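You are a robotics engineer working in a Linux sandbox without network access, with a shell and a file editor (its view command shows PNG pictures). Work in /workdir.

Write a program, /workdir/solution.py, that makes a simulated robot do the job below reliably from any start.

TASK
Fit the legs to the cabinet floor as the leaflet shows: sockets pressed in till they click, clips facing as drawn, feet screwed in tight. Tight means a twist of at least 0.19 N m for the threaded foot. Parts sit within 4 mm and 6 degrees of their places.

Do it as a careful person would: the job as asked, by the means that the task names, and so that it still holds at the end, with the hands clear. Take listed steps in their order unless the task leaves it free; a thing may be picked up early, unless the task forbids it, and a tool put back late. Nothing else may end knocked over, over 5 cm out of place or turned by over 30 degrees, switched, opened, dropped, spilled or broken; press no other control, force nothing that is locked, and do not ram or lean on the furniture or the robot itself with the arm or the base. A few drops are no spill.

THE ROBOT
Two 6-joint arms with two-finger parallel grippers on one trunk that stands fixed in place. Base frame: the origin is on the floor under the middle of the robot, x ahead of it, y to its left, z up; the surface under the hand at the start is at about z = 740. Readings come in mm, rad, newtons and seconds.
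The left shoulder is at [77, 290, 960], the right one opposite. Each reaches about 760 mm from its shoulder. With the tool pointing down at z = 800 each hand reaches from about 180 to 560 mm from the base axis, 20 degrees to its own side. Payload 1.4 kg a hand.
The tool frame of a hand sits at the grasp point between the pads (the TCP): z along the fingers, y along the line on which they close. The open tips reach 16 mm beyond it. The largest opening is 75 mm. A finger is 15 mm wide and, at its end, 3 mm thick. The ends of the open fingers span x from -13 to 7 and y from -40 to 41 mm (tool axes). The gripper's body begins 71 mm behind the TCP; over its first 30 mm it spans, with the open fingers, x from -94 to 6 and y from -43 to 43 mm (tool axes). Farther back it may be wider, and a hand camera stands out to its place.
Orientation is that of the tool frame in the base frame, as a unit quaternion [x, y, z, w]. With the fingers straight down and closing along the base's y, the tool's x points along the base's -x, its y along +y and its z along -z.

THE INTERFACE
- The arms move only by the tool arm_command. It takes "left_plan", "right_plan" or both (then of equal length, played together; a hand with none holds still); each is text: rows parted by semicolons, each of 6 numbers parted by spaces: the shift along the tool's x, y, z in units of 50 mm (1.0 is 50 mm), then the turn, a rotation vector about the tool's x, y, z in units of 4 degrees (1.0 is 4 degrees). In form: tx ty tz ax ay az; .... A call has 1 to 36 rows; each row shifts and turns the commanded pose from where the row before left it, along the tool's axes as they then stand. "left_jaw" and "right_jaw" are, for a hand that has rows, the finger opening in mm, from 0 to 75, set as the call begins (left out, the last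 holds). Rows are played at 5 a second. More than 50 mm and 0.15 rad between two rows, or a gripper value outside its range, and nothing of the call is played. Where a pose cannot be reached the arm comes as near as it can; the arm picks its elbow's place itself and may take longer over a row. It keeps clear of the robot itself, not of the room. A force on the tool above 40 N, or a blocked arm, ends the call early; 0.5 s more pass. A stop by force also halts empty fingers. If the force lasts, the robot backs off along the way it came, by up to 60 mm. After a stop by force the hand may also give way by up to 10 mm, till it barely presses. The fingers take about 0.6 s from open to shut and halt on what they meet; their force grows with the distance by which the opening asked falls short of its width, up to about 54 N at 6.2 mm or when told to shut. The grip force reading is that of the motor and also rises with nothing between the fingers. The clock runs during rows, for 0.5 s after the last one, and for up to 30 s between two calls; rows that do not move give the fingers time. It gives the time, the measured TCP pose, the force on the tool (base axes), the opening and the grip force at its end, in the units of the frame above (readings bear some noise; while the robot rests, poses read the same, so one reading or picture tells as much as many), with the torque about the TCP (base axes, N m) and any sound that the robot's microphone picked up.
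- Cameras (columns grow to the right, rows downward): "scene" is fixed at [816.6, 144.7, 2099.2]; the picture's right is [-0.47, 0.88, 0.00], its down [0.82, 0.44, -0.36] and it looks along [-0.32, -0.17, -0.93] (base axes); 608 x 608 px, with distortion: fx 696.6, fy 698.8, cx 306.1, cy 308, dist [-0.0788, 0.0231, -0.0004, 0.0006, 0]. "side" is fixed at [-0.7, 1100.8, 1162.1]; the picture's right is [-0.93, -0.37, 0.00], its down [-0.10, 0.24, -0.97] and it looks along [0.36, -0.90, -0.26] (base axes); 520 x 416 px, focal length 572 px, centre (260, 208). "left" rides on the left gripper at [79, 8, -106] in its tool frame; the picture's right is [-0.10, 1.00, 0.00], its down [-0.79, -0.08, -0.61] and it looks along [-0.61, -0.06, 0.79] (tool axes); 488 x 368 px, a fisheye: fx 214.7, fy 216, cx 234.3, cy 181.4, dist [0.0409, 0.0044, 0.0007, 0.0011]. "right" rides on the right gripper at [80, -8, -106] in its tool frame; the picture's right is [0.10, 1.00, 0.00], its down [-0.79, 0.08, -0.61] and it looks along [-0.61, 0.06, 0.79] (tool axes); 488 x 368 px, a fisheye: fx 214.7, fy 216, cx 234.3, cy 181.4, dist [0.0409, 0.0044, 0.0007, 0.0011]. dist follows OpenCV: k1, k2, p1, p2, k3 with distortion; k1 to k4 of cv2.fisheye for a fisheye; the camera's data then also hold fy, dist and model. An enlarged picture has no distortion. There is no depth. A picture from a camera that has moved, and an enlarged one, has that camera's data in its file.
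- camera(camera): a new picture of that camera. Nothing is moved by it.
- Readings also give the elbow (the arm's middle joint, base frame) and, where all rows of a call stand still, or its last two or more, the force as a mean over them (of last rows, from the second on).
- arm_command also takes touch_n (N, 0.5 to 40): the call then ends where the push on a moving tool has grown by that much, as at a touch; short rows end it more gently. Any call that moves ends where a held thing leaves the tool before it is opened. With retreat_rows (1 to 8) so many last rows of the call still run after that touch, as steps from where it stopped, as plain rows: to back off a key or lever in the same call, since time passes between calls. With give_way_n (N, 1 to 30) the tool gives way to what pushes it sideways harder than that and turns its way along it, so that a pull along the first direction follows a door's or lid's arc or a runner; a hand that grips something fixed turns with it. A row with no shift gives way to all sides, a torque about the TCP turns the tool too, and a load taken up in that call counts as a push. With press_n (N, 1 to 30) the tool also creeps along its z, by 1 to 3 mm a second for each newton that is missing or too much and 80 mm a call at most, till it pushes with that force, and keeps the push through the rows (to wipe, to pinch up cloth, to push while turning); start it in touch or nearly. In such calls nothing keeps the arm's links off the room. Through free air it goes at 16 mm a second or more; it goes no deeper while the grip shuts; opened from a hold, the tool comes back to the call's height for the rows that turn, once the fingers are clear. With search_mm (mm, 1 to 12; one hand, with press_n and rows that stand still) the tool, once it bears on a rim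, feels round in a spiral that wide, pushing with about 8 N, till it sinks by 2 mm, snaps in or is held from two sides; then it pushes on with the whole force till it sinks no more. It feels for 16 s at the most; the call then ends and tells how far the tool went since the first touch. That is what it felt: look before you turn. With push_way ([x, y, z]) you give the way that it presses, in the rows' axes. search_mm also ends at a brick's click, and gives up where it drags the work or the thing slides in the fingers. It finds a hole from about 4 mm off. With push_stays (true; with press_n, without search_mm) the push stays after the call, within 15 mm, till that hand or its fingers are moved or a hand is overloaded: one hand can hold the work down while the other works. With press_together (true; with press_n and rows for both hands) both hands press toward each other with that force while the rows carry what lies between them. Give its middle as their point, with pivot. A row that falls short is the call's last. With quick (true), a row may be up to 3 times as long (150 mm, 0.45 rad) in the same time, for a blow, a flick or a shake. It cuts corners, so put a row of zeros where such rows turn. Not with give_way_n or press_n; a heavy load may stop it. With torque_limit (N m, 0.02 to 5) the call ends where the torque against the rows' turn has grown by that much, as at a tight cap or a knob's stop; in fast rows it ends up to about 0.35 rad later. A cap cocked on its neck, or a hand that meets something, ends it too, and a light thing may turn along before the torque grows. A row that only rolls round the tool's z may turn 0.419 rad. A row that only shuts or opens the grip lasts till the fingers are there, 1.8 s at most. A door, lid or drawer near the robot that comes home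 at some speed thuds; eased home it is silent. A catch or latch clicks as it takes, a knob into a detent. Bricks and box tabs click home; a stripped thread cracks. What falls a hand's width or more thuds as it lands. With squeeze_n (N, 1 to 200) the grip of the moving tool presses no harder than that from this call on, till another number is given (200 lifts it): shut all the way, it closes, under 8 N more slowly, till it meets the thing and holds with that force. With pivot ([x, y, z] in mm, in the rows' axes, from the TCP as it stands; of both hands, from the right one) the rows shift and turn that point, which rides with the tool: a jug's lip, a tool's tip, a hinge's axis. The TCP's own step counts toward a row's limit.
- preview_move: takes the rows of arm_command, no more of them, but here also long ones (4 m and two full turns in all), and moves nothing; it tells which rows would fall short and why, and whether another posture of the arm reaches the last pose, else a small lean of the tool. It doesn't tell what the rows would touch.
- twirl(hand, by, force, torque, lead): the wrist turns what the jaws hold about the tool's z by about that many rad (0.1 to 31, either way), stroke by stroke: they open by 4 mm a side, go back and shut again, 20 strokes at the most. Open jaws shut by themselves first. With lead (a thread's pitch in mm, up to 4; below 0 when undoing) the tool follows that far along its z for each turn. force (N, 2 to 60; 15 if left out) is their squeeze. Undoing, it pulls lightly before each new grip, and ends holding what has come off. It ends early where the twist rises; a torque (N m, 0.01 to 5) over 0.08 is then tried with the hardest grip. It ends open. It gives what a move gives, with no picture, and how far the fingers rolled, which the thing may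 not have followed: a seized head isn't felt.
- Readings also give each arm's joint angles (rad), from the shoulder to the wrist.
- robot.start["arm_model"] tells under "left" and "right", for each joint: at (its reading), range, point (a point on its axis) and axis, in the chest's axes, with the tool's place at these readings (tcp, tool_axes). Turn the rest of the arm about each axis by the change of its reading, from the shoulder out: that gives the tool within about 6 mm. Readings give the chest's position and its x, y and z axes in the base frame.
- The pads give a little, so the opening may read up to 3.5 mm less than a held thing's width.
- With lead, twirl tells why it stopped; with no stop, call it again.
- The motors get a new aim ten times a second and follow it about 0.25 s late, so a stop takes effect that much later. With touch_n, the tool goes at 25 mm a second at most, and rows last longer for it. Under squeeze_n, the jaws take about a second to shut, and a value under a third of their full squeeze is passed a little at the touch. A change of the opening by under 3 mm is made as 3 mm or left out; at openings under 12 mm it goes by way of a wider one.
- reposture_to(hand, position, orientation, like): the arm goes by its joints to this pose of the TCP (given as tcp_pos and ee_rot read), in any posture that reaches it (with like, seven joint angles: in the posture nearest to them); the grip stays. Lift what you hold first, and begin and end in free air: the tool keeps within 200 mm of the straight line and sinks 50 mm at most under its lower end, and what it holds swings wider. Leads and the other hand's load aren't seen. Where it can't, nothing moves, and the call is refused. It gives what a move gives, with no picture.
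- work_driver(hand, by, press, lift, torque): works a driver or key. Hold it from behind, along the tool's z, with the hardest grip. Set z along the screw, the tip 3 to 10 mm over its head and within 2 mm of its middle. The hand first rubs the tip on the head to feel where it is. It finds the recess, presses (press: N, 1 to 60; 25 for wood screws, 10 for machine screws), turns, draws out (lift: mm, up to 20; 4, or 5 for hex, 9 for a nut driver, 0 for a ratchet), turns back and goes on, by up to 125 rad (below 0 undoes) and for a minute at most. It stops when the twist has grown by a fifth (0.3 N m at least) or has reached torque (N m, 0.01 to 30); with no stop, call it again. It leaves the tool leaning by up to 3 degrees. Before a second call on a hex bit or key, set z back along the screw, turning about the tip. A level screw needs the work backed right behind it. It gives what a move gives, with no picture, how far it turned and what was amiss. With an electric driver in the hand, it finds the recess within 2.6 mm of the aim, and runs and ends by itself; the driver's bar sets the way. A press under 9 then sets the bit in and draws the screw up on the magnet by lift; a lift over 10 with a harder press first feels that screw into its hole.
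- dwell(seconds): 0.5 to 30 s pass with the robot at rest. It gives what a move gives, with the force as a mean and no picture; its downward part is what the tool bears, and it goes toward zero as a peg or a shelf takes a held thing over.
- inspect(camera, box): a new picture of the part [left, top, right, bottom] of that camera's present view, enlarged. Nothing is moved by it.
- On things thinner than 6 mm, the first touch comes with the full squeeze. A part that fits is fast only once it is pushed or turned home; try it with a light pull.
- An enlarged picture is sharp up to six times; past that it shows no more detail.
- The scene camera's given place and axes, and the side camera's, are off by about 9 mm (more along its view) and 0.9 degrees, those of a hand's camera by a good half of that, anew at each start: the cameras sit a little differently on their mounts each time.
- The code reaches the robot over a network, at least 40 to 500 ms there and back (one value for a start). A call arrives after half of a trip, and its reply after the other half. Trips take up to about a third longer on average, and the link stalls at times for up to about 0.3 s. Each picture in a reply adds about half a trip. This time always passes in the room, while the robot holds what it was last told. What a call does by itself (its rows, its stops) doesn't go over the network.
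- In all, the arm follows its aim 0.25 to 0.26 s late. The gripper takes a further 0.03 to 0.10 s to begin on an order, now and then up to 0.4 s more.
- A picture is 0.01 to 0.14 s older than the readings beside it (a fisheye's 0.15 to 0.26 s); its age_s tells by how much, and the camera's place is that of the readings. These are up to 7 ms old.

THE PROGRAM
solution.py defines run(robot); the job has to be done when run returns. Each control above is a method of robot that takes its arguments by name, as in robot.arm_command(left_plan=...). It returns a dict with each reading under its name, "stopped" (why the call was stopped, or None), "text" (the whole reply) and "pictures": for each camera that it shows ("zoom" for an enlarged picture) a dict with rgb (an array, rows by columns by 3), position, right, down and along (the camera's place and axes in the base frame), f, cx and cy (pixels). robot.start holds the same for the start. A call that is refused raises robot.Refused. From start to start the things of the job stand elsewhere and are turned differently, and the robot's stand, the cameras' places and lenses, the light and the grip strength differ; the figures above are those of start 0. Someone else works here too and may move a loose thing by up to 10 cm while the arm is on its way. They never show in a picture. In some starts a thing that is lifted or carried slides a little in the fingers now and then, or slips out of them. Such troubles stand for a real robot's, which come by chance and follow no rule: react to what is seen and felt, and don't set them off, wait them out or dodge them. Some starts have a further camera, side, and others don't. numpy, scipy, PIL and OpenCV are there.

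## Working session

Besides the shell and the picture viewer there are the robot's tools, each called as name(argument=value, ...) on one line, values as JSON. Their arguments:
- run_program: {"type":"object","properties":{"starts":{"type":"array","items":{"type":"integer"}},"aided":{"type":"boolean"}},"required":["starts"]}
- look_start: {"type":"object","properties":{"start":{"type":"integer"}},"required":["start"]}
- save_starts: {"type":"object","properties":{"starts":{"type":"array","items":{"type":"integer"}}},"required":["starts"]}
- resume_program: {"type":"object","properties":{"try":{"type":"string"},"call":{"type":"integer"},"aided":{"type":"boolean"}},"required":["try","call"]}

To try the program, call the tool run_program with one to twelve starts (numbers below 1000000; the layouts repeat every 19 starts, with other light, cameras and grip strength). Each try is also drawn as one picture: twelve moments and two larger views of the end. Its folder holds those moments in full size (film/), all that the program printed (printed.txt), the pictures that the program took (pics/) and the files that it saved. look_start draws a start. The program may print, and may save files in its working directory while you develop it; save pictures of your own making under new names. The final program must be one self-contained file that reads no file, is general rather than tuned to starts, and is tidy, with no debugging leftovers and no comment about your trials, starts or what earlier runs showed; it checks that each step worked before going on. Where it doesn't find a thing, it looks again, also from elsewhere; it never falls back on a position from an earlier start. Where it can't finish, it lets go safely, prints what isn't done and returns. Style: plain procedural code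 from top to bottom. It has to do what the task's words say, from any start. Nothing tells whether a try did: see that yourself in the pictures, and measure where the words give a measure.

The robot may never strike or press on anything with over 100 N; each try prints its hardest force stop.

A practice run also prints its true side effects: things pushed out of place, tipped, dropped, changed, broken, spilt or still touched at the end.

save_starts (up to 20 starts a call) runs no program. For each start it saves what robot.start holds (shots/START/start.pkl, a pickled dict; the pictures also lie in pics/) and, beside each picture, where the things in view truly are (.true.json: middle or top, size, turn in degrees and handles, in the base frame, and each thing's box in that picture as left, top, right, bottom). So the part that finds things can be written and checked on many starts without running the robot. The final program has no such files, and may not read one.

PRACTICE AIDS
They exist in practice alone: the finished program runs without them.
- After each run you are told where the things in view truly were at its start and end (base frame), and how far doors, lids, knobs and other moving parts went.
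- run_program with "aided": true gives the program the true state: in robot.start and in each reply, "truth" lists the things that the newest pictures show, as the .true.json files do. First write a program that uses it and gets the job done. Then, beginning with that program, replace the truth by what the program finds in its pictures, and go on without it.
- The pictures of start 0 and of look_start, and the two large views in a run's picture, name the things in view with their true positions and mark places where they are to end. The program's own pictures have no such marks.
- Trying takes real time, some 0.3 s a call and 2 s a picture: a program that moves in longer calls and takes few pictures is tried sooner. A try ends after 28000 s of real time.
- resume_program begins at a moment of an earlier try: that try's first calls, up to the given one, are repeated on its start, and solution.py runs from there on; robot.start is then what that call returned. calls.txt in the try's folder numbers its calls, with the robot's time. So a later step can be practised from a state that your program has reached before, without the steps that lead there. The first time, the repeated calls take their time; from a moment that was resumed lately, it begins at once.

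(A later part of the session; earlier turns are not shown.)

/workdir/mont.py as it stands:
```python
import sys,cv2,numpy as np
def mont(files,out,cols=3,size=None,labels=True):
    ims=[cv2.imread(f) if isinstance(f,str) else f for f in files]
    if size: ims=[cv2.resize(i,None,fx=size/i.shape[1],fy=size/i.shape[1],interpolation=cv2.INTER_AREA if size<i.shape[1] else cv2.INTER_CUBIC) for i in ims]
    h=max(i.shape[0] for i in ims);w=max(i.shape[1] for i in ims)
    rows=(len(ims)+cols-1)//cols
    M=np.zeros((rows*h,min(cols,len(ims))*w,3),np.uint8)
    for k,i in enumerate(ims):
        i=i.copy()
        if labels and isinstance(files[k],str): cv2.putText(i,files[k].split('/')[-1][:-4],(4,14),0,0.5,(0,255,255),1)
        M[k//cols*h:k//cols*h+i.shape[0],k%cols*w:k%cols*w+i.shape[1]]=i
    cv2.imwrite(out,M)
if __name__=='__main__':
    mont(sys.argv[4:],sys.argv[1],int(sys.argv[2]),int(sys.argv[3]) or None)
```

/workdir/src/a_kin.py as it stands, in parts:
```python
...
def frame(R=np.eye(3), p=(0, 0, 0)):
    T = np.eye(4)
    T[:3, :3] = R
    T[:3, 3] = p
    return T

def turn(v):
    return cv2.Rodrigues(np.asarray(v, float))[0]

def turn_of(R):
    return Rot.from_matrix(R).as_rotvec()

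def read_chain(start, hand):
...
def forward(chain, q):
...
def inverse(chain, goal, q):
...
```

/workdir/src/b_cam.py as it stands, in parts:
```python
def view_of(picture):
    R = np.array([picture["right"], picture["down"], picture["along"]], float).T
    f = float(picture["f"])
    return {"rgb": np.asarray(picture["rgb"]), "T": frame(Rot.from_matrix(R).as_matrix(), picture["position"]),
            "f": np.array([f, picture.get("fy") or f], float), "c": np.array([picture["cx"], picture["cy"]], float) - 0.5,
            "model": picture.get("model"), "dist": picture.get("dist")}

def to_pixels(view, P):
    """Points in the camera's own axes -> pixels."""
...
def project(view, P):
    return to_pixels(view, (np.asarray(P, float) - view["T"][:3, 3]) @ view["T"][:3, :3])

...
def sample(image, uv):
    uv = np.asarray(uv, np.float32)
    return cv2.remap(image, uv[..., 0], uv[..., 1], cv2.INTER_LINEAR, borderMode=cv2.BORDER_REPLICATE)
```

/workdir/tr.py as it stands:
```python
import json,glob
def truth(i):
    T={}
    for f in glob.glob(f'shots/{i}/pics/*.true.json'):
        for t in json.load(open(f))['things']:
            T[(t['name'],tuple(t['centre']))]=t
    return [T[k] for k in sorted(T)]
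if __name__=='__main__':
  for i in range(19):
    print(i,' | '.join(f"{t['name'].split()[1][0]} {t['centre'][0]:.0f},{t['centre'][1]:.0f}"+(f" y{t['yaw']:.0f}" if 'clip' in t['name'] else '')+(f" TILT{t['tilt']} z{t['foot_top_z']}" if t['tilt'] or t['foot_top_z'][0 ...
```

View /workdir/v/m.png

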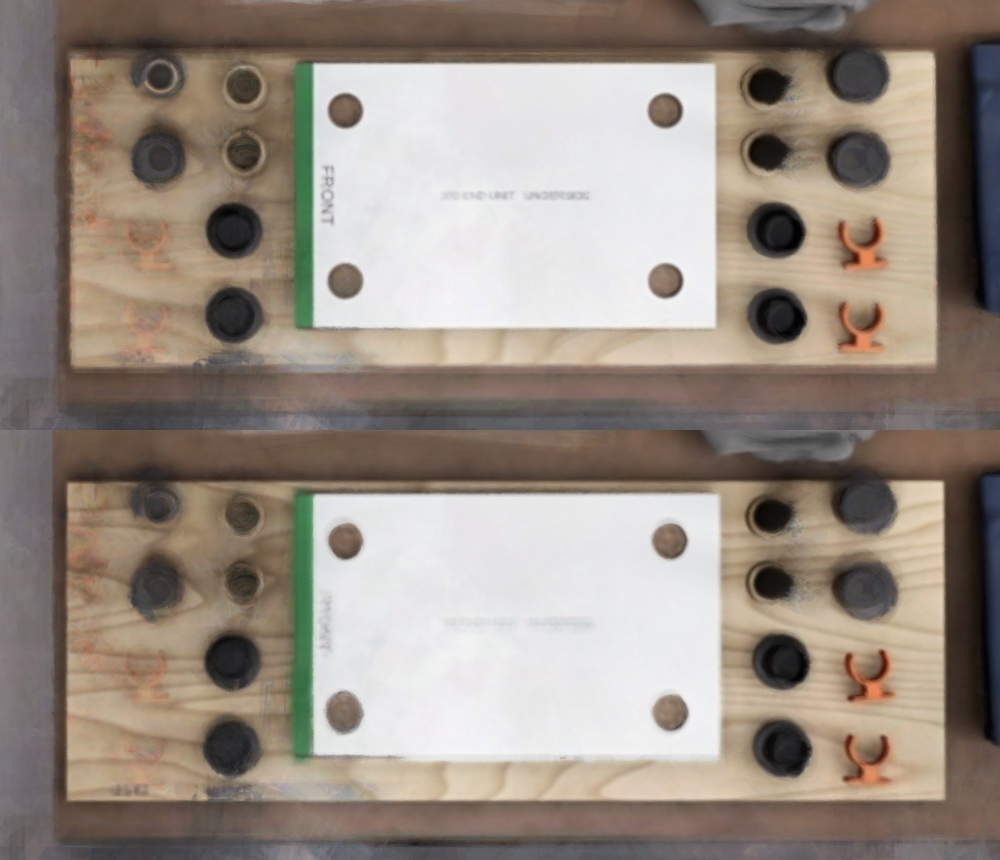

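```bash
cd /workdir && cat > src/c_locate.py <<'E'

TABLE_Z, BOARD_Z, FLOOR_Z = 740.0, 752.0, 768.0
FLOOR_X, FLOOR_Y, GREEN = 132.0, 210.0, 18.0
BOARD = (-175.0, 144.0, -438.0, 438.0)
HOLE_X, HOLE_Y, HOLE_R = 85.0, 160.0, 17.5

def layers(view):
    """Log brightness in blue and in green, and greenness."""
    if "layers" not in view:
        v = np.log(cv2.GaussianBlur(view["rgb"].astype(np.float32), (0, 0), 0.6) + 60)
        view["layers"] = np.dstack([v[..., 2], v[..., 1], 2 * (v[..., 1] - v[..., 0])])
    return view["layers"]

def bench_edges(eye, open_holes):
    """Edge points of the floor and its board, in the floor's frame: place, tangent, outward way, layer."""
    out = []
    def line(a, b, z, way, layer, step):
        a, b = np.array([*a, z], float), np.array([*b, z], float)
        n = int(np.linalg.norm(b - a) / step)
        for t in (np.arange(n) + 0.5) / n:
            out.append([*(a + t * (b - a)), *((b - a) / np.linalg.norm(b - a)), *way, 0, layer])
    white = FLOOR_Y - GREEN
    for s in (-1, 1):
        line((s * FLOOR_X, -FLOOR_Y), (s * FLOOR_X, white), FLOOR_Z, (s, 0), 0, 5)
    line((-FLOOR_X, -FLOOR_Y), (FLOOR_X, -FLOOR_Y), FLOOR_Z, (0, -1), 0, 4)
    line((-FLOOR_X, white), (FLOOR_X, white), FLOOR_Z, (0, 1), 0, 4)
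    x0, x1, y0, y1 = BOARD
    for a, b, way in (((x0, y0), (x0, y1), (-1, 0)), ((x1, y0), (x1, y1), (1, 0)),
                      ((x0, y0), (x1, y0), (0, -1)), ((x0, y1), (x1, y1), (0, 1))):
        line(a, b, BOARD_Z, way, 1, 7)
    for x, y in open_holes:
        for t in np.arange(24) * np.pi / 12:
            c, s = np.cos(t), np.sin(t)
            out.append([x + HOLE_R * c, y + HOLE_R * s, FLOOR_Z, -s, c, 0, -c, -s, 0, 0])
    out = np.array(out)
    return out[:, :3], out[:, 3:6], out[:, 6:9], out[:, 9].astype(int)

def in_sight(view, uv, margin=3):
    h, w = view["rgb"].shape[:2]
    ok = (uv[..., 0] > margin) & (uv[..., 0] < w - 1 - margin) & (uv[..., 1] > margin) & (uv[..., 1] < h - 1 - margin)
    if view["model"] == "fisheye":
        ok &= np.linalg.norm((uv - view["c"]) / view["f"], axis=-1) < 1.13
    if "hidden" in view:
        ij = np.clip(np.round(uv), 0, [w - 1, h - 1]).astype(int)
        ok &= view["hidden"][ij[..., 1], ij[..., 0]] == 0
    return ok

def edge_normals(view, P, tangent, outward):
    uv = project(view, P)
    t = project(view, P + 0.2 * tangent) - uv
    n = np.stack([t[:, 1], -t[:, 0]], 1) / (np.linalg.norm(t, axis=1, keepdims=True) + 1e-12)
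    flip = np.sum((project(view, P + 0.2 * outward) - uv) * n, 1) < 0
    return uv, np.where(flip[:, None], -n, n)

def find_drops(image, layer, uv, n, reach, least, either=None):
    """Along each normal, the offset and height of the best step down within reach."""
    steps = np.arange(-reach - 1.5, reach + 1.51, 0.5)
    t = np.stack([n[:, 1], -n[:, 0]], 1)
    at = uv[:, None] + steps[None, :, None] * n[:, None]
    rows = np.arange(len(uv))
    line = sum(sample(image, at + k * t[:, None])[rows, :, layer] for k in (-1, 0, 1)) / 3
    drop = line[:, :-4] - line[:, 4:]
    if either is not None:
        drop = np.where(either[:, None], np.abs(drop), drop)
    a, b, c = drop[:, :-2], drop[:, 1:-1], drop[:, 2:]
    steps = steps[3:-3]
    merit = np.where((b >= a) & (b > c) & (b > least), np.sqrt(np.abs(b)), 0) / (1 + (steps / reach) ** 2)
    i = merit.argmax(1)
    a, b, c = a[rows, i], b[rows, i], c[rows, i]
    offset = steps[i] + 0.5 * np.clip(0.5 * (c - a) / np.maximum(2 * b - a - c, 1e-9), -0.5, 0.5)
    return offset, np.where(merit[rows, i] > 0, b, 0)

def robust_step(J, offset, weight, scale, prior, pull):
    """Least squares that drops outliers; prior is an information matrix that draws the step toward pull."""
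    x = np.zeros(J.shape[1])
    for s in (2 * scale, 1.4 * scale, scale, scale):
        w = weight * np.maximum(0, 1 - ((offset - J @ x) / s) ** 2) ** 2 / (0.6 * scale) ** 2
        H = J.T @ (J * w[:, None]) + prior
        x = np.linalg.solve(H, J.T @ (w * offset) + prior @ pull)
    return x, H

def nudged(T, x):
    return T @ frame(turn(x[3:]), x[:3])

def gap(A, B):
    """The nudge that takes frame A to frame B."""
    D = np.linalg.inv(A) @ B
    return np.r_[D[:3, 3], turn_of(D[:3, :3])]

def fit_camera(view, edges, guess, reaches, doubt):
    P, tangent, outward, layer = edges
    prior = np.diag(1 / np.repeat(doubt, 3) ** 2)
    for reach in reaches:
        uv, n = edge_normals(view, P, tangent, outward)
        ok = in_sight(view, uv)
        if ok.sum() < 30:
            return 0, 0, np.linalg.inv(prior)
        uv, n = uv[ok], n[ok]
        offset, height = find_drops(layers(view), layer[ok], uv, n, reach, 0.06)
        C = (P[ok] - view["T"][:3, 3]) @ view["T"][:3, :3]
        G = np.stack([np.sum((to_pixels(view, C + e) - uv) * n, 1) / 0.01 for e in 0.01 * np.eye(3)], 1)
        J = -np.hstack([G, np.cross(C, G)])
        x, H = robust_step(J, offset, np.minimum(height / 0.2, 1), max(0.45 * reach, 0.9), prior, gap(view["T"], guess))
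        view["T"] = nudged(view["T"], x)
    good = (height > 0) & (np.abs(offset - J @ x) < 0.8)
    view["fit"] = (ok, uv, n, offset, height, good) #DEV
    return good.sum(), ok.sum(), np.linalg.inv(H)

def locate_camera(view, open_holes, doubt, sweep):
    """Corrects view["T"] by the edges in the picture; gives edges matched, edges in sight and the covariance."""
    guess = view["T"].copy()
    edges = bench_edges(guess[:3, 3], open_holes)
    starts = [guess]
    if sweep:
        P, tangent, outward, layer = (e[::2] for e in edges)
        uv, n = edge_normals(view, P, tangent, outward)
        C = (P - guess[:3, 3]) @ guess[:3, :3]
        step = 4 / view["f"][0]
        across = np.arange(-sweep, sweep + 1e-6, step)
        turns = np.array([(a, b, c) for a in across for b in across for c in np.linspace(-0.6, 0.6, 5) * sweep])
        uv = to_pixels(view, C @ Rot.from_rotvec(turns).as_matrix())
        drop = (sample(layers(view), uv - 4 * n) - sample(layers(view), uv + 4 * n))[:, np.arange(len(P)), layer]
        merit = np.sum(np.clip(drop, -0.3, 0.3) * in_sight(view, uv), 1)
        for _ in range(5):
            best = turns[merit.argmax()]
            starts.append(nudged(guess, np.r_[0, 0, 0, best]))
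            merit[np.linalg.norm(turns - best, axis=1) < 2.5 * step] = -1e9
    results = []
    for T in starts:
        view["T"] = T
        reaches = (14, 10, 8, 6, 4, 3, 2, 2) if sweep else (7, 5, 3, 2, 2)
        results.append((fit_camera(view, edges, guess, reaches, doubt)[0], view["T"]))
    view["T"] = max(results, key=lambda r: r[0])[1]
    return fit_camera(view, edges, guess, (2,), doubt)
E
cat > dev.py <<'E'
import glob,pickle,json,time
for f in sorted(glob.glob('/workdir/src/[a-w]_*.py')): exec(compile(open(f).read(),f,'exec'))
from tr import truth
from mont import mont
from scipy.optimize import least_squares
np.set_printoptions(suppress=True,precision=2,linewidth=200)
OFF={0:(100,0),1:(0,0),2:(50,-50),3:(0,0),4:(50,150),5:(50,-50),6:(100,0),7:(150,50),8:(0,0),9:(100,50),10:(50,0),11:(100,150),12:(150,50),13:(150,0),14:(0,0),15:(0,50),16:(150,150),17:(50,50),18:(0,100)}
def centre(i): return np.array([335+OFF[i%19][0],-105+OFF[i%19][1],0.])
ALL=[(x,y) for x in(-85,85) for y in(-160,160)]
def draw_fit(v,k=1):
    im=cv2.resize(v['rgb'][...,::-1],None,fx=k,fy=k,interpolation=cv2.INTER_CUBIC).copy()
    ok,uv,n,off,hgt,good=v['fit']
    for p,g in zip(uv,good): cv2.circle(im,tuple(np.round((p+0.5)*k-0.5).astype(int)),1,(0,255,0) if g else (0,0,255),-1)
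    return im
E
cat > an3.py <<'E'
from dev import *
s,L=pickle.load(open('runs/005_start14/log.pkl','rb'))
ch=read_chain(s,'left');ims=[]
for n,k,r in L:
    if 'left_tcp_pos' in r: last=r
    if n=='camera' and k['camera']=='left':
        v=view_of(r['pictures']['left']);T0=v['T'].copy();v['T'][:3,3]-=centre(14)
        t=time.time();g,m,C=locate_camera(v,ALL,(15,0.08),0.14);t=time.time()-t
        T=v['T'].copy();T[:3,3]+=centre(14)
        tool=frame(Rot.from_quat(last['left_ee_rot']).as_matrix(),last['left_tcp_pos'])
        tt=T@np.linalg.inv(T0)@tool
        q=np.array(last['left_joint angles'])[ch['used']]
        print(g,m,'%.1fs'%t,'sd',np.sqrt(np.diag(C))[:3].max().round(2),np.degrees(np.sqrt(np.diag(C))[3:].max()).round(2),'tcp',tt[:3,3]-tool[:3,3],np.degrees(turn_of(T[:3,:3]@T0[:3,:3].T)),'dq',((inverse(ch,tt,q)[0]-inverse(ch,tool,q)[0])*1000).round(0))
        ims.append(draw_fit(v))
mont(ims[:6],'v/m3.png',3)
E
python3 an3.py
```

```text
355 544 0.2s sd 0.4 0.07 tcp [7.59 0.85 1.96] [ 1.77 -2.25 -0.65] dq [  8.   8. -26.   8.  49.  -3.]
256 433 0.1s sd 0.44 0.09 tcp [7.07 0.45 1.84] [ 1.67 -2.4  -0.65] dq [ 10.   2. -18.   3.  49.  -3.]
174 328 0.1s sd 0.35 0.1 tcp [1.79 3.3  1.37] [ 1.72 -1.71 -0.81] dq [ 10. -10.   1.   5.  42.  -3.]
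208 642 0.2s sd 0.77 0.12 tcp [ 8.42 -4.01 16.86] [ 2.82  0.96 -1.34] dq [   3.   46. -137.  138.   22.  -20.]
207 299 0.1s sd 1.11 0.28 tcp [ 9.77 -1.16  4.7 ] [ 2.    0.82 -0.77] dq [  -0.   68. -137.  100.   22.  -14.]
280 570 0.2s sd 0.3 0.07 tcp [8.99 0.93 0.93] [ 1.57 -2.54 -0.62] dq [  5.   5. -20.   6.  51.  -5.]
357 577 0.2s sd 0.47 0.08 tcp [ 8.45 -3.11  0.25] [ 0.96 -2.8  -0.43] dq [  8.  21. -43.   6.  49.  -1.]
349 538 0.2s sd 0.44 0.08 tcp [ 6.77 -1.22  1.6 ] [ 1.81 -2.15 -0.97] dq [ 14.  14. -33.  11.  49.  -2.]
350 539 0.2s sd 0.44 0.08 tcp [ 6.47 -1.18  1.47] [ 1.77 -2.22 -0.94] dq [ 14.  12. -30.   9.  49.  -1.]
336 535 0.2s sd 0.44 0.08 tcp [ 6.53 -1.19  1.67] [ 1.78 -2.19 -0.92] dq [ 14.  12. -31.  10.  49.  -1.]
339 528 0.2s sd 0.44 0.08 tcp [ 6.44 -1.04  1.51] [ 1.75 -2.3  -0.91] dq [ 14.  10. -27.   7.  49.  -1.]
338 528 0.2s sd 0.43 0.08 tcp [ 6.64 -0.84  1.47] [ 1.77 -2.25 -0.89] dq [ 13.  11. -28.   8.  49.  -1.]
336 528 0.2s sd 0.45 0.08 tcp [ 6.91 -0.4   1.51] [ 1.79 -2.19 -0.78] dq [ 12.  11. -29.   9.  49.  -1.]
198 443 0.2s sd 0.32 0.06 tcp [8.13 0.03 0.45] [ 1.56 -2.77 -0.59] dq [  7.   9. -26.   8.  55.  -4.]
221 443 0.2s sd 0.29 0.06 tcp [8.   0.9  0.06] [ 1.43 -2.65 -0.54] dq [  5.   6. -19.   3.  52.  -5.]
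249 443 0.2s sd 0.28 0.05 tcp [7.79 0.51 0.19] [ 1.38 -2.66 -0.54] dq [  5.   6. -19.   3.  51.  -4.]
261 442 0.1s sd 0.27 0.05 tcp [7.52 0.49 0.04] [ 1.45 -2.66 -0.61] dq [  6.   7. -20.   4.  52.  -5.]
```

View /workdir/v/m3.png

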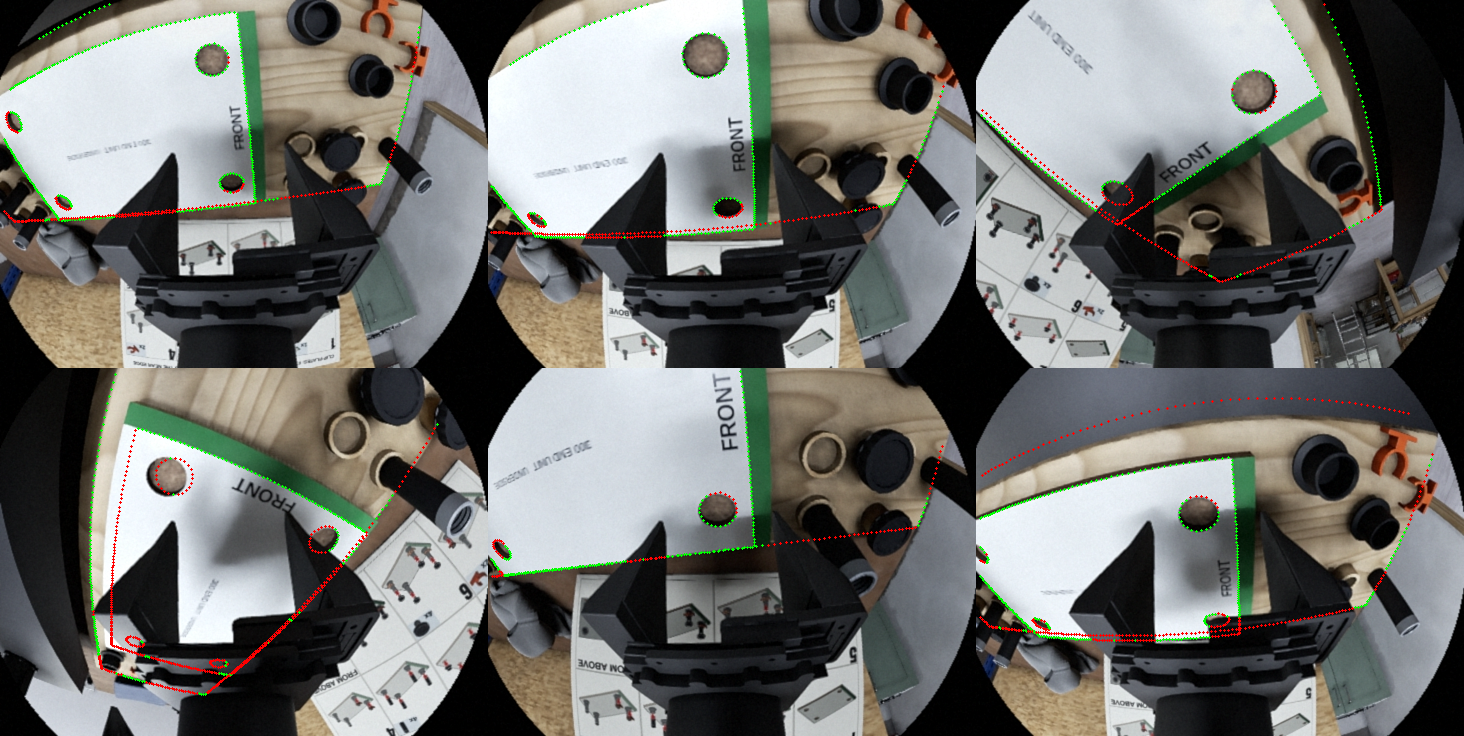

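```bash
cd /workdir && cat > exp_common.py <<'E'

import pickle, time
LOG=[]
np.set_printoptions(suppress=True,precision=2,linewidth=200)
def call(robot,name,**k):
    r=getattr(robot,name)(**k)
    LOG.append((name,k,r))
    return r
def rows_(A,B,step=30,ang=0.12):
    rv=turn_of(A[:3,:3].T@B[:3,:3]);d=B[:3,3]-A[:3,3]
    n=int(max(1,np.ceil(np.linalg.norm(d)/step),np.ceil(np.linalg.norm(rv)/ang)))
    return [np.r_[(A[:3,:3]@turn(rv*i/n)).T@d/n/50,np.degrees(rv/n)/4] for i in range(n)]
def txt(rs): return '; '.join(' '.join('%.6f'%v for v in r) for r in rs)
def dn(p,yaw): return frame(turn([0,0,np.radians(yaw)])@np.diag([-1.,1,-1]),p)
E
cat src/a_kin.py src/b_cam.py exp_common.py > solution.py; cat >> solution.py <<'E'
def run(robot):
    s=robot.start
    ch={h:read_chain(s,h) for h in('left','right')}
    cmd={h:ch[h]['tool'] for h in ch}
    def go(h,T,**k):
        r=call(robot,'arm_command',**{h+'_plan':txt(rows_(cmd[h],T))},**k);cmd[h]=T
        return r
    def zoom(cam,P,mm):
        v=view_of(s['pictures'][cam]);u=project(v,np.array(P,float));h=mm*v['f'][0]/np.linalg.norm(P-v['T'][:3,3])
        call(robot,'inspect',camera=cam,box=[int(u[0]-h),int(u[1]-h),int(u[0]+h),int(u[1]+h)])
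    for P in ([215,167,772],[392,312,804],[455,240,774],[250,320,759]): zoom('side',P,60)
    for P in ([300,-377,772],[378,-367,804],[372,-450,774],[285,-466,759]): zoom('scene',P,60)
    for y in(-90,-45,0,45,90):
        go('left',dn([330,100,950],y)); zoom('side',[330,100,1010],130)
    r=robot.preview_move(left_plan='0 0 1 0 0 0');print(r)
    go('left',dn([300,0,900],0))
    r=robot.preview_move(left_plan='2.2 0 0 0 0 0;0 0 2.5 0 0 0');print({k:v for k,v in r.items() if k!='truth'})
    q0=inverse(ch['left'],cmd['left'],ch['left']['at'])[0]
    amp=np.array([1,2,-2,1.5,1,1.5])*0.001
    for k in list(range(0,24,2))+list(range(24,-24,-2))+list(range(-24,25,2)):
        q=q0+amp*k
        r=go('left',forward(ch['left'],q)[0])
        print(k,((np.array(r['left_joint angles'])[ch['left']['used']]-q0)*1000).round(0),((q-np.array(r['left_joint angles'])[ch['left']['used']])*1000).round(0))
    for z in range(900,815,-5):
        r=go('left',dn([300,0,z],0));q=inverse(ch['left'],cmd['left'],q0)[0]
        print(z,np.array(r['left_tcp_pos'])-[300,0,z],((q-np.array(r['left_joint angles'])[ch['left']['used']])*1000).round(0))
    t=r['clock']
    r=call(robot,'reposture_to',hand='left',position=[300,0,860],orientation=[0,1,0,0]);print(r['clock']-t,r['text'][:400])
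    pickle.dump((s,LOG),open('log.pkl','wb'))
E
```

```text
(no output)
```

run_program(starts=[14])

```text
start 14: the program ran to its end; ended at 99 s after 100 calls; force stops 0; side effects: none; picture: runs/006_start14/film.png
truly, at the start (base frame, mm): leg tube middle [392.0, 312.0, 804.0], turned -91.0 degrees; leg tube middle [378.0, -367.0, 804.0], turned -90.0 degrees; leg tube middle [444.0, 157.0, 804.0], turned -90.0 degrees; leg tube middle [444.0, -367.0, 804.0], turned -90.0 degrees; kickboard clip middle [202.0, 256.0, 759.0], turned -96.0 degrees; kickboard clip middle [207.0, -463.0, 759.0], turned -30.0 degrees; kickboard clip middle [250.0, 320.0, 759.0], turned 175.0 degrees; kickboard clip middle [285.0, -466.0, 759.0], turned -84.0 degrees; leg socket middle [215.0, 167.0, 772.0], turned -90.0 degrees; threaded foot middle [374.0, 206.0, 774.0], turned -91.0 degrees; leg socket middle [215.0, -377.0, 772.0], turned -90.0 degrees; threaded foot middle [372.0, -450.0, 774.0], turned -90.0 degrees; leg socket middle [278.0, 244.0, 772.0], turned 80.0 degrees; threaded foot middle [455.0, 240.0, 774.0], turned -90.0 degrees; leg socket middle [300.0, -377.0, 772.0], turned -90.0 degrees; threaded foot middle [455.0, -450.0, 774.0], turned -90.0 degrees
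truly, at the end (base frame, mm): leg tube middle [392.0, 312.0, 804.0], turned -91.0 degrees; leg tube middle [378.0, -367.0, 804.0], turned -90.0 degrees; leg tube middle [444.0, 157.0, 804.0], turned -90.0 degrees; leg tube middle [444.0, -367.0, 804.0], turned -90.0 degrees; kickboard clip middle [202.0, 256.0, 759.0], turned -96.0 degrees; kickboard clip middle [207.0, -463.0, 759.0], turned -30.0 degrees; kickboard clip middle [250.0, 320.0, 759.0], turned 175.0 degrees; kickboard clip middle [285.0, -466.0, 759.0], turned -84.0 degrees; leg socket middle [215.0, 167.0, 772.0], turned -90.0 degrees; threaded foot middle [374.0, 206.0, 774.0], turned -91.0 degrees; leg socket middle [215.0, -377.0, 772.0], turned -90.0 degrees; threaded foot middle [372.0, -450.0, 774.0], turned -90.0 degrees; leg socket middle [278.0, 244.0, 772.0], turned 80.0 degrees; threaded foot middle [455.0, 240.0, 774.0], turned -90.0 degrees; leg socket middle [300.0, -377.0, 772.0], turned -90.0 degrees; threaded foot middle [455.0, -450.0, 774.0], turned -90.0 degrees
.  -7. -52.] [ -3.   6. -31.  20.  -3.  37.]
-8 [ -5. -26.  51. -34.  -7. -52.] [ -3.  10. -35.  22.  -1.  40.]
-6 [ -3. -26.  51. -32.  -7. -49.] [ -3.  14. -39.  23.   1.  40.]
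-4 [ -3. -26.  51. -34.  -7. -49.] [ -1.  18. -43.  28.   3.  43.]
-2 [ -1. -25.  44. -28.  -5. -42.] [ -1.  21. -40.  25.   3.  39.]
0 [ -1. -25.  42. -25.  -5. -40.] [  1.  25. -42.  25.   5.  40.]
2 [  0. -25.  42. -25.  -5. -38.] [  2.  29. -46.  28.   7.  41.]
4 [  2. -25.  42. -23.  -4. -38.] [  2.  33. -50.  29.   8.  44.]
6 [  6. -23.  40. -21.  -4. -33.] [ -0.  35. -52.  30.  10.  42.]
8 [  7. -19.  37. -20.  -4. -29.] [  1.  35. -53.  32.  12.  41.]
10 [  7. -19.  37. -20.  -4. -29.] [  3.  39. -57.  35.  14.  44.]
12 [ 13.  -7.  21.  -9.   2. -26.] [ -1.  31. -45.  27.  10.  44.]
14 [ 13.  -7.  21.  -9.   2. -21.] [  1.  35. -49.  30.  12.  42.]
16 [ 13.  -6.  21.  -9.   2. -21.] [  3.  38. -53.  33.  14.  45.]
18 [ 18.   3.  14.  -2.   7. -19.] [ -0.  33. -50.  29.  11.  46.]
20 [ 18.   3.  14.  -2.   7. -12.] [  2.  37. -54.  32.  13.  42.]
22 [ 18.   8.  11.  -2.   7. -10.] [  4.  36. -55.  35.  15.  43.]
24 [ 21.  14.   4.   3.   7. -10.] [  3.  34. -52.  33.  17.  46.]
900 [-5.  -0.7 -6.6] [-14. -14.  -7.   6.  -5.  19.]
895 [-6.   1.2 -7.3] [-13.  -9. -18.   7.  -5.  22.]
890 [-4.9  0.3 -4.7] [-13.  -5. -10.   5.  -5.  22.]
885 [-5.2  0.5 -3.8] [-13.  -1. -14.   6.  -5.  22.]
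880 [-4.9  0.1 -1.9] [-13.   4. -13.   6.  -3.  22.]
875 [-4.5 -0.2 -0.4] [-13.   7. -13.   6.  -3.  22.]
870 [-4.2 -0.3  1.5] [-13.  12. -13.   6.  -3.  22.]
865 [-3.7 -0.8  3.4] [-11.  17. -13.   4.  -3.  24.]
860 [-2.2 -2.4  6.7] [-13.  23.  -7.   4.  -3.  24.]
855 [-2.7 -1.7  7.1] [-13.  28. -12.   5.  -3.  24.]
850 [-2.3 -2.3  7. ] [-11.  24.  -7.   4.  -3.  24.]
845 [-2.5 -2.   7.3] [-13.  25.  -9.   3.  -3.  22.]
840 [-1.6 -3.   7.7] [-13.  25.  -5.   4.  -3.  22.]
835 [-2.8 -1.8  7.2] [-13.  28. -13.   5.  -3.  22.]
830 [-2.5 -2.2  7.1] [-13.  28. -11.   6.  -3.  22.]
825 [-2.7 -2.   7.5] [-13.  29. -14.   6.  -3.  22.]
820 [-1.9 -2.8  7.1] [-13.  24.  -7.   6.  -3.  22.]
1.1000000000000085 clock: 98.4
left_tcp_pos: [298.5, -0.2, 844.5]
left_ee_rot: [0.01, 1.0, 0.004, -0.002]
left_wrist_force: [-0.4, -2.2, -1.9]
left_torque: [-0.03, -0.06, -0.04]
left_gripper_width: 74.9
left_grip_force: 0.1
left_joint angles: [0.819, 0.642, 0.0, 1.52, 0.99, 1.574, 0.799]
left_elbow: [182.0, 170.1, 1171.1]
right_tcp_pos: [272.1, -446.8, 969.9]
right_ee_rot: [0.003, 1.0, -0.003, -0.003]
right_wrist_fo
```

```bash
cd /workdir && head -46 runs/006_start14/printed.txt | cut -c1-900; python3 mont.py v/m4.png 5 380 runs/006_start14/pics/*zoom.png
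```

```text
{'stopped': None, 'text': 'every row is in reach', 'every row is in reach': '', 'pictures': {}}
{'stopped': None, 'text': 'every row is in reach', 'every row is in reach': '', 'pictures': {}}
0 [  2. -30.  37.  -4.  -5. -21.] [ -2.  30. -37.   4.   5.  21.]
2 [  2. -30.  37.  -4.  -5. -21.] [ -0.  34. -41.   7.   7.  24.]
4 [  2. -19.  21.  -4.  -4. -21.] [  2.  27. -29.  10.   8.  27.]
6 [  2. -18.  19.  -4.  -4. -21.] [  4.  30. -31.  13.  10.  30.]
8 [  6. -14.  19.  -2.  -4. -21.] [  2.  30. -35.  14.  12.  33.]
10 [  7. -14.  18.  -2.  -4. -19.] [  3.  34. -38.  17.  14.  34.]
12 [  9. -13.  18.  -4.  -4. -19.] [  3.  37. -42.  22.  16.  37.]
14 [  9.  -7.  14.   0.  -4. -19.] [  5.  35. -42.  21.  18.  40.]
16 [ 14.   1.   5.   8.   2. -17.] [  2.  31. -37.  16.  14.  41.]
18 [ 16.   3.   0.  10.   3. -15.] [  2.  33. -36.  17.  15.  42.]
20 [ 18.   3.   0.  10.   3. -14.] [  2.  37. -40.  20.  17.  44.]
22 [ 21.  14.  -3.  14.   7. -12.] [  1.  30. -41.  19.  15.  45.]
24 [25. 14. -5. 14. 12. -7.] [ -1.  34. -43.  22.  12.  43.]
22 [25. 14. -5. 14. 14. -5.] [ -3.  30. -39.  19.   8.  38.]
20 [25. 14. -5. 14. 12. -5.] [ -5.  26. -35.  16.   8.  35.]
18 [25. 14. -5. 14. 12. -5.] [ -7.  22. -31.  13.   6.  32.]
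16 [21. 14. -7. 12. 12. -7.] [ -5.  18. -25.  12.   4.  31.]
14 [21. 14. -7. 12. 12. -7.] [ -7.  14. -21.   9.   2.  28.]
12 [20. 14. -7. 12. 12. -7.] [ -8.  10. -17.   6.  -0.  25.]
10 [ 18.  14.  -7.   8.  10. -10.] [ -8.   6. -13.   7.  -0.  25.]
8 [ 18.  14.  -7.   8.  10. -12.] [-10.   2.  -9.   4.  -2.  24.]
6 [ 18.  14.  -7.   8.  10. -12.] [-12.  -2.  -5.   1.  -4.  21.]
4 [ 16.  14.   0.   3.   9. -19.] [-12.  -6.  -8.   3.  -5.  25.]
2 [ 14.  14.   2.   1.   9. -22.] [-12. -10.  -6.   2.  -7.  25.]
0 [ 13.  14.   2.   1.   9. -24.] [-13. -14.  -2.  -1.  -9.  24.]
-2 [ 11.  12.  11.  -6.   9. -26.] [-13. -16.  -7.   3. -11.  23.]
-4 [  9.  12.  18. -14.   9. -26.] [-13. -20. -10.   8. -13.  20.]
-6 [  7.   8.  18. -14.   9. -26.] [-13. -20.  -6.   5. -15.  17.]
-8 [  6.   8.  18. -13.   3. -33.] [-14. -24.  -2.   1. -11.  21.]
-10 [  6.   0.  25. -16.   3. -33.] [-16. -20.  -5.   1. -13.  18.]
-12 [  4.  -2.  26. -18.   3. -40.] [-16. -22.  -2.  -0. -15.  22.]
-14 [ -1. -11.  39. -27.  -2. -42.] [-13. -17. -11.   6. -12.  21.]
-16 [ -1. -13.  39. -28.  -2. -42.] [-15. -19.  -7.   4. -14.  18.]
-18 [ -5. -18.  46. -32.  -5. -47.] [-13. -18. -10.   5. -13.  20.]
-20 [ -7. -21.  49. -35.  -7. -52.] [-13. -19.  -9.   5. -13.  22.]
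-22 [ -8. -21.  49. -35.  -9. -54.] [-14. -23.  -5.   2. -13.  21.]
-24 [ -8. -26.  51. -35.  -9. -54.] [-16. -22.  -3.  -1. -15.  18.]
-22 [ -8. -26.  51. -35.  -9. -54.] [-14. -18.  -7.   2. -13.  21.]
-20 [ -8. -26.  51. -35.  -9. -54.] [-12. -14. -11.   5. -11.  24.]
-18 [ -8. -26.  51. -35.  -9. -54.] [-10. -10. -15.   8.  -9.  27.]
-16 [ -8. -26.  51. -35.  -9. -54.] [ -8.  -6. -19.  11.  -7.  30.]
-14 [ -8. -26.  51. -35.  -9. -54.] [ -6.  -2. -23.  14.  -5.  33.]
-12 [ -7. -26.  51. -35.  -7. -52.] [ -5.   2. -27.  17.  -5.  34.]
-10 [ -7. -26.  51. -35.  -7. -52.] [ -3.   6. -31.  20.  -3.  37.]
```

View /workdir/v/m4.png

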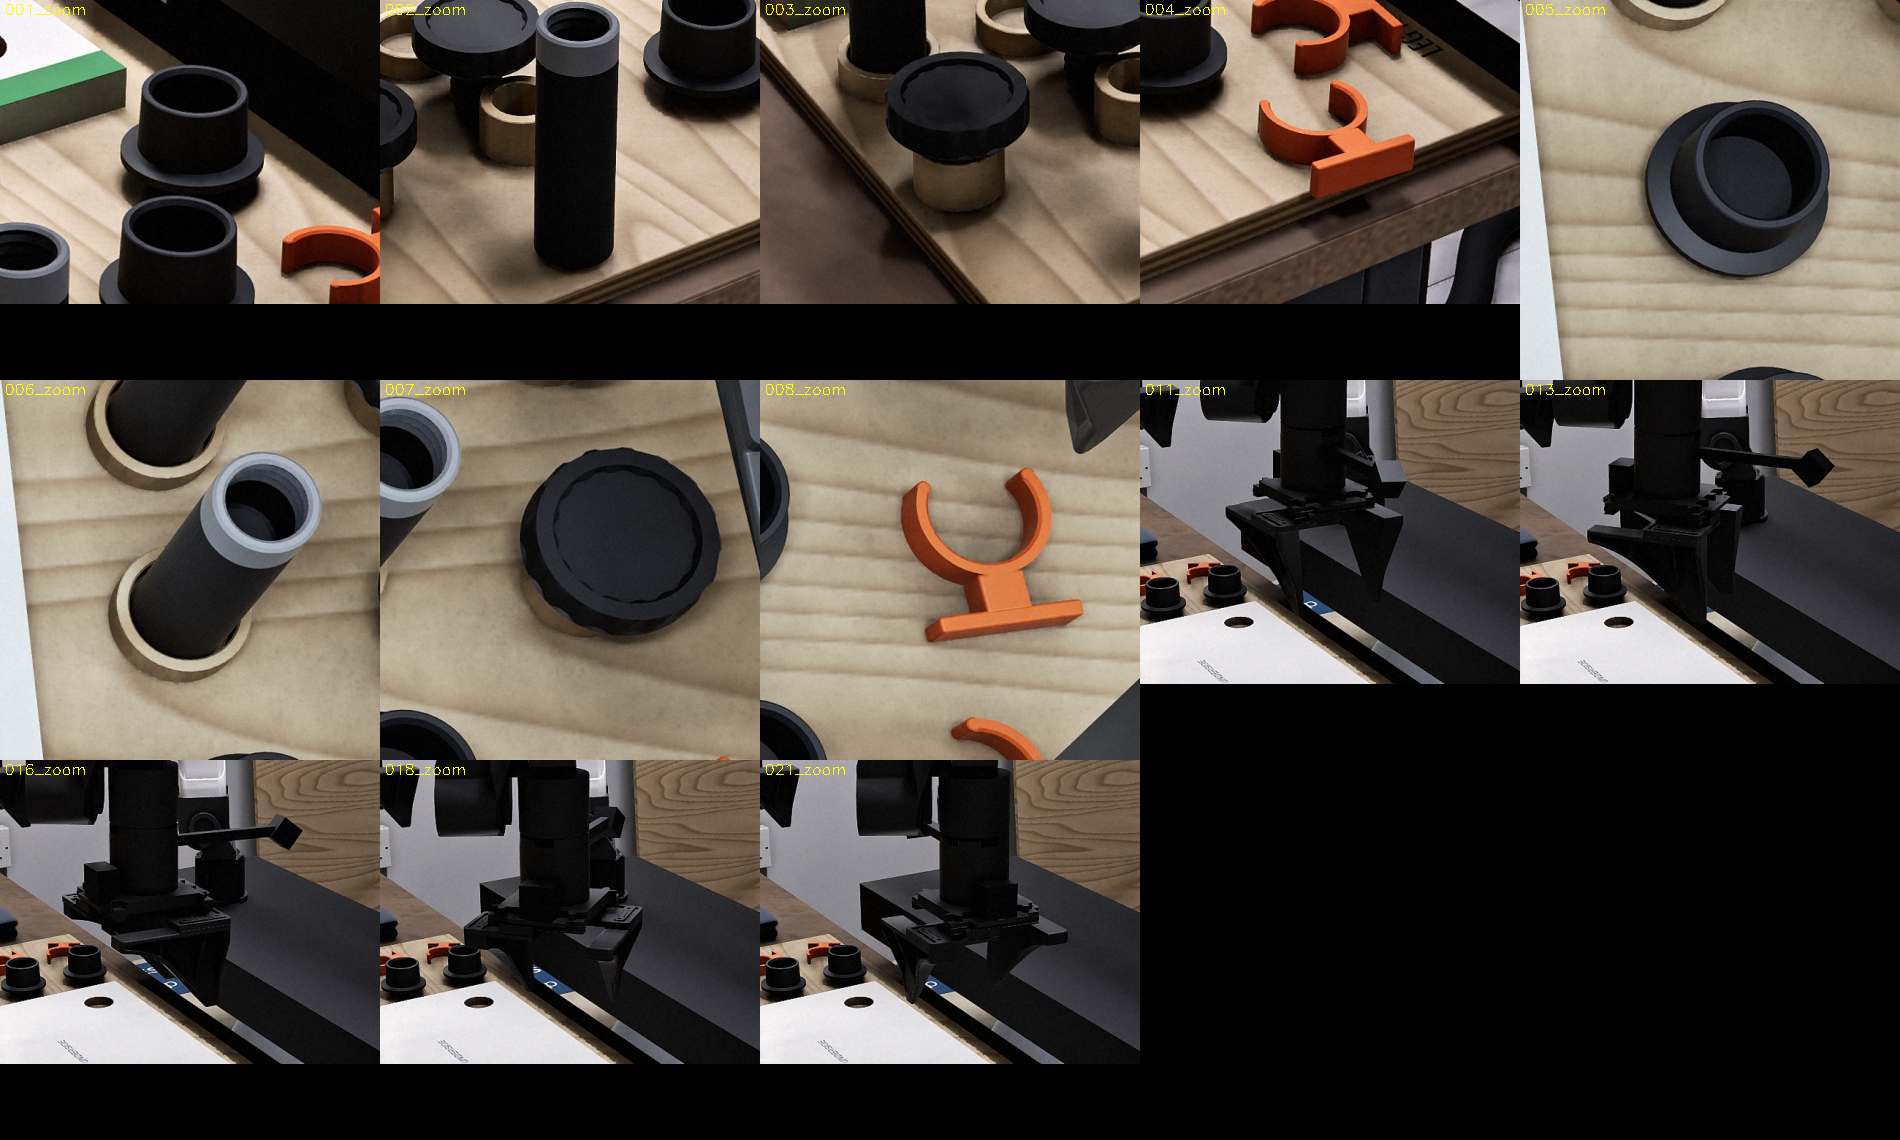

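```bash
cd /workdir
cat src/a_kin.py src/b_cam.py exp_common.py > solution.py; cat >> solution.py <<'E'
def run(robot):
    s=robot.start
    H=('left','right')
    ch={h:read_chain(s,h) for h in H}
    cmd={h:ch[h]['tool'] for h in ch}
    rng=np.random.default_rng(0)
    band=np.array([8,26,-20,12,13,12])*1e-3
    pats={'a':np.linspace(2.0,0.6,10),'b':np.linspace(3.0,0.8,10),'c':np.linspace(2.4,0.6,20),'d':np.repeat(np.linspace(1.6,0.6,8),2)*np.tile([1,-1,-1,1],4),'e':np.linspace(2.4,0.8,6)}
    for name,amp in pats.items():
      E=[]
      for it in range(3):
        T={h:dn([rng.uniform(250,480),rng.uniform(150,350)*(1 if h=='left' else -1),rng.uniform(900,960)],rng.uniform(-30,30)) for h in H}
        call(robot,'arm_command',**{'left_plan':txt(rows_(cmd['left'],T['left']))})
        r=call(robot,'arm_command',**{'right_plan':txt(rows_(cmd['right'],T['right']))});t=r['clock']
        k={};Q={}
        for h in H:
            cmd[h]=T[h];Q[h]=q=inverse(ch[h],T[h],ch[h]['at'])[0]
            W=[T[h]]+[forward(ch[h],q+band*a*(-1)**i)[0] for i,a in enumerate(amp)]+[T[h]]
            k[h+'_plan']=txt([rows_(a,b,500,1)[0] for a,b in zip(W,W[1:])])
        try: r=call(robot,'arm_command',**k)
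        except robot.Refused as e: print(e);continue
        for h in H:
            M=frame(Rot.from_quat(r[h+'_ee_rot']).as_matrix(),r[h+'_tcp_pos'])
            print(name,h[0],'%.1f'%(r['clock']-t),(M[:3,3]-T[h][:3,3]).round(1),((inverse(ch[h],M,Q[h])[0]-Q[h])*1000).round(0),r['stopped'] or '')
E
```

```text
(no output)
```

run_program(starts=[16], aided=true)

```text
start 16: the program ran to its end; ended at 106 s after 45 calls; force stops 0; side effects: none; picture: runs/007_start16/film.png
truly, at the start (base frame, mm): leg tube middle [528.0, 307.0, 804.0], turned -90.0 degrees; leg tube middle [528.0, -217.0, 804.0], turned -90.0 degrees; leg tube middle [594.0, 307.0, 804.0], turned -90.0 degrees; leg tube middle [594.0, -217.0, 804.0], turned -90.0 degrees; kickboard clip middle [359.0, 456.0, 759.0], turned -173.0 degrees; kickboard clip middle [352.0, -315.0, 759.0], turned -92.0 degrees; kickboard clip middle [597.0, 468.0, 759.0], turned -116.0 degrees; kickboard clip middle [435.0, -316.0, 759.0], turned -84.0 degrees; leg socket middle [370.0, 331.0, 772.0], turned -131.0 degrees; threaded foot middle [475.0, 417.0, 774.0], turned -175.0 degrees; leg socket middle [365.0, -227.0, 772.0], turned -90.0 degrees; threaded foot middle [522.0, -300.0, 774.0], turned -90.0 degrees; leg socket middle [450.0, 317.0, 772.0], turned -90.0 degrees; threaded foot middle [605.0, 390.0, 774.0], turned -90.0 degrees; leg socket middle [450.0, -227.0, 772.0], turned -90.0 degrees; threaded foot middle [605.0, -300.0, 774.0], turned -90.0 degrees
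truly, at the end (base frame, mm): leg tube middle [528.0, 307.0, 804.0], turned -90.0 degrees; leg tube middle [528.0, -217.0, 804.0], turned -90.0 degrees; leg tube middle [594.0, 307.0, 804.0], turned -90.0 degrees; leg tube middle [594.0, -217.0, 804.0], turned -90.0 degrees; kickboard clip middle [359.0, 456.0, 759.0], turned -173.0 degrees; kickboard clip middle [352.0, -315.0, 759.0], turned -92.0 degrees; kickboard clip middle [597.0, 468.0, 759.0], turned -116.0 degrees; kickboard clip middle [435.0, -316.0, 759.0], turned -84.0 degrees; leg socket middle [370.0, 331.0, 772.0], turned -131.0 degrees; threaded foot middle [475.0, 417.0, 774.0], turned -175.0 degrees; leg socket middle [365.0, -227.0, 772.0], turned -90.0 degrees; threaded foot middle [522.0, -300.0, 774.0], turned -90.0 degrees; leg socket middle [450.0, 317.0, 772.0], turned -90.0 degrees; threaded foot middle [605.0, 390.0, 774.0], turned -90.0 degrees; leg socket middle [450.0, -227.0, 772.0], turned -90.0 degrees; threaded foot middle [605.0, -300.0, 774.0], turned -90.0 degrees
a l 2.9 [-0.8  0.6 -3.7] [-1.  5.  8. -7. -0.  2.] 
a r 2.9 [-2.1 -0.2 -3.4] [ 1.  4. 10. -2.  4.  2.] 
a l 3.1 [-1.7 -0.6 -5.9] [ 3. 10. 12. -7.  3.  3.] 
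a r 3.1 [ 0.7  0.1 -0.6] [ 0. -1.  4. -6.  2.  0.] 
a l 2.9 [-2.9  1.7 -1.2] [ -1. -11.  24. -10.   6.  -4.] 
a r 2.9 [-0.  -0.2 -0.3] [-0.  9. -6.  7.  2.  4.] 
b l 2.9 [-2.3  0.6 -1. ] [ 0. -5. 11. -1.  2.  2.] 
b r 2.9 [ 0.8  2.  -4.2] [ 7. 13. -2. -3.  5.  9.] 
b l 2.9 [-1.4  0.6 -1. ] [-1.  1.  4.  1.  2. -0.] 
b r 2.9 [-2.1  1.9 -2.8] [ 7. -1. 14. -5.  4.  8.] 
b l 2.9 [-0.5 -0.5 -2.5] [ 4.  8. -1.  1.  5.  3.] 
b r 2.9 [-2.5  1.6 -1.7] [4. 3. 5. 3. 2. 9.] 
c l 5.0 [ 0.6 -0.3 -0. ] [ 4.  5. -4.  2.  5.  4.] 
c r 5.0 [-1.3  0.  -4.3] [ 1.  8.  5. -1.  1.  1.] 
c l 4.9 [-1.6  0.2 -1. ] [1. 0. 5. 0. 3. 4.] 
c r 4.9 [-2.9  0.3 -4.2] [ 4.  7. 11. -4.  2.  7.] 
c l 4.9 [-0.3 -0.1  0.1] [ 3.  2. -2.  4.  5.  3.] 
c r 4.9 [ 0.7  0.1 -2.9] [-1.  8.  2. -6.  1.  3.] 
d l 4.2 [-1.9 -0.9 -0.6] [ 4. -2.  6.  2.  3.  2.] 
d r 4.2 [ 0.9  0.2 -0.7] [ 1. -1.  3. -6. -0.  1.] 
d l 4.1 [-1.5 -1.1 -1. ] [4. 1. 3. 3. 2. 6.] 
d r 4.1 [-0.8  1.  -2.4] [ 3.  6.  3. -1. -1.  1.] 
d l 4.1 [-2.2 -1.4 -1. ] [ 6. -0.  6.  3.  2.  7.] 
d r 4.1 [0.1 1.9 0. ] [ 8. -1.  1. -1. -0.  8.] 
e l 2.1 [ 0.3 -0.6  0.6] [ 5.  2. -4.  4.  4.  5.] 
e r 2.1 [ 0.2  0.7 -3.9] [ 3. 15. -2. -0.  2.  1.] 
e l 2.1 [-1.6  0.1  0. ] [ 4.  2. -1.  8.  6.  2.] 
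e r 2.1 [-0.4  0.8 -0.8] [ 7.  6. -1.  2.  5.  4.] 
e l 2.2 [-1.5  0.5 -5.2] [ 1.  7. 11. -4.  3.  7.] 
e r 2.2 [ 0.3  1.1 -1.9] [ 3.  4.  1. -4.  2.  1.]
```

```bash
cd /workdir
cat src/a_kin.py src/b_cam.py exp_common.py > solution.py; cat >> solution.py <<'E'
def run(robot):
    s=robot.start
    H=('left','right')
    ch={h:read_chain(s,h) for h in H}
    cmd={h:ch[h]['tool'] for h in ch}
    rng=np.random.default_rng(0)
    band=np.array([8,26,20,12,13,12])*1e-3
    lag={h:band.copy() for h in H}
    def play(h,qs):
        W=[cmd[h]]+[forward(ch[h],q)[0] for q in qs];cmd[h]=W[-1]
        r=call(robot,'arm_command',**{h+'_plan':txt(sum([rows_(a,b) for a,b in zip(W,W[1:])],[]))})
        M=frame(Rot.from_quat(r[h+'_ee_rot']).as_matrix(),r[h+'_tcp_pos'])
        q=np.array(r[h+'_joint angles'])[ch[h]['used']]
        T,J=forward(ch[h],q);w=np.r_[[10]*3,[1500]*3]
        e=np.r_[M[:3,3]-T[:3,3],turn_of(M[:3,:3]@T[:3,:3].T)]
        q=q+np.linalg.lstsq(np.vstack([J*w[:,None],1500*np.eye(6)]),np.r_[e*w,np.zeros(6)],rcond=None)[0]
        return M,q,r
    for it in range(4):
      for h in H:
        T=dn([rng.uniform(220,600),rng.uniform(50,250)*(1 if h=='left' else -1)+100,rng.uniform(900,920)],rng.uniform(-30,30))
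        for k in range(4):
            if k: T[:3,3]+=rng.normal(0,1,3)
            q=inverse(ch[h],T,ch[h]['at'])[0]
            d=np.linalg.solve(forward(ch[h],q)[1],[0,0,-1,0,0,0])
            if k==0: sg=np.where(np.abs(d)>1e-5,np.sign(d),1)
            back=q-8*d-sg*(band*1.2+0.008);end=q+sg*lag[h]
            M,qm,r=play(h,[back,back]+[back+(end-back)*f for f in(0.5,0.8,0.93,1)])
            lag[h]=(end-qm)*sg
            print(h[0],k,(M[:3,3]-T[:3,3]).round(1),(lag[h]*1000).round(0),(T[:3,3].round(),(d*1000).round(1)) if k==0 else '')
        o=[]
        for z in(3,6,9,15):
            M,qm,r=play(h,[end+d*z]);o.append((M[:3,3]-T[:3,3]+[0,0,z]).round(1))
        print('    down',*o)
E
```

```text
(no output)
```

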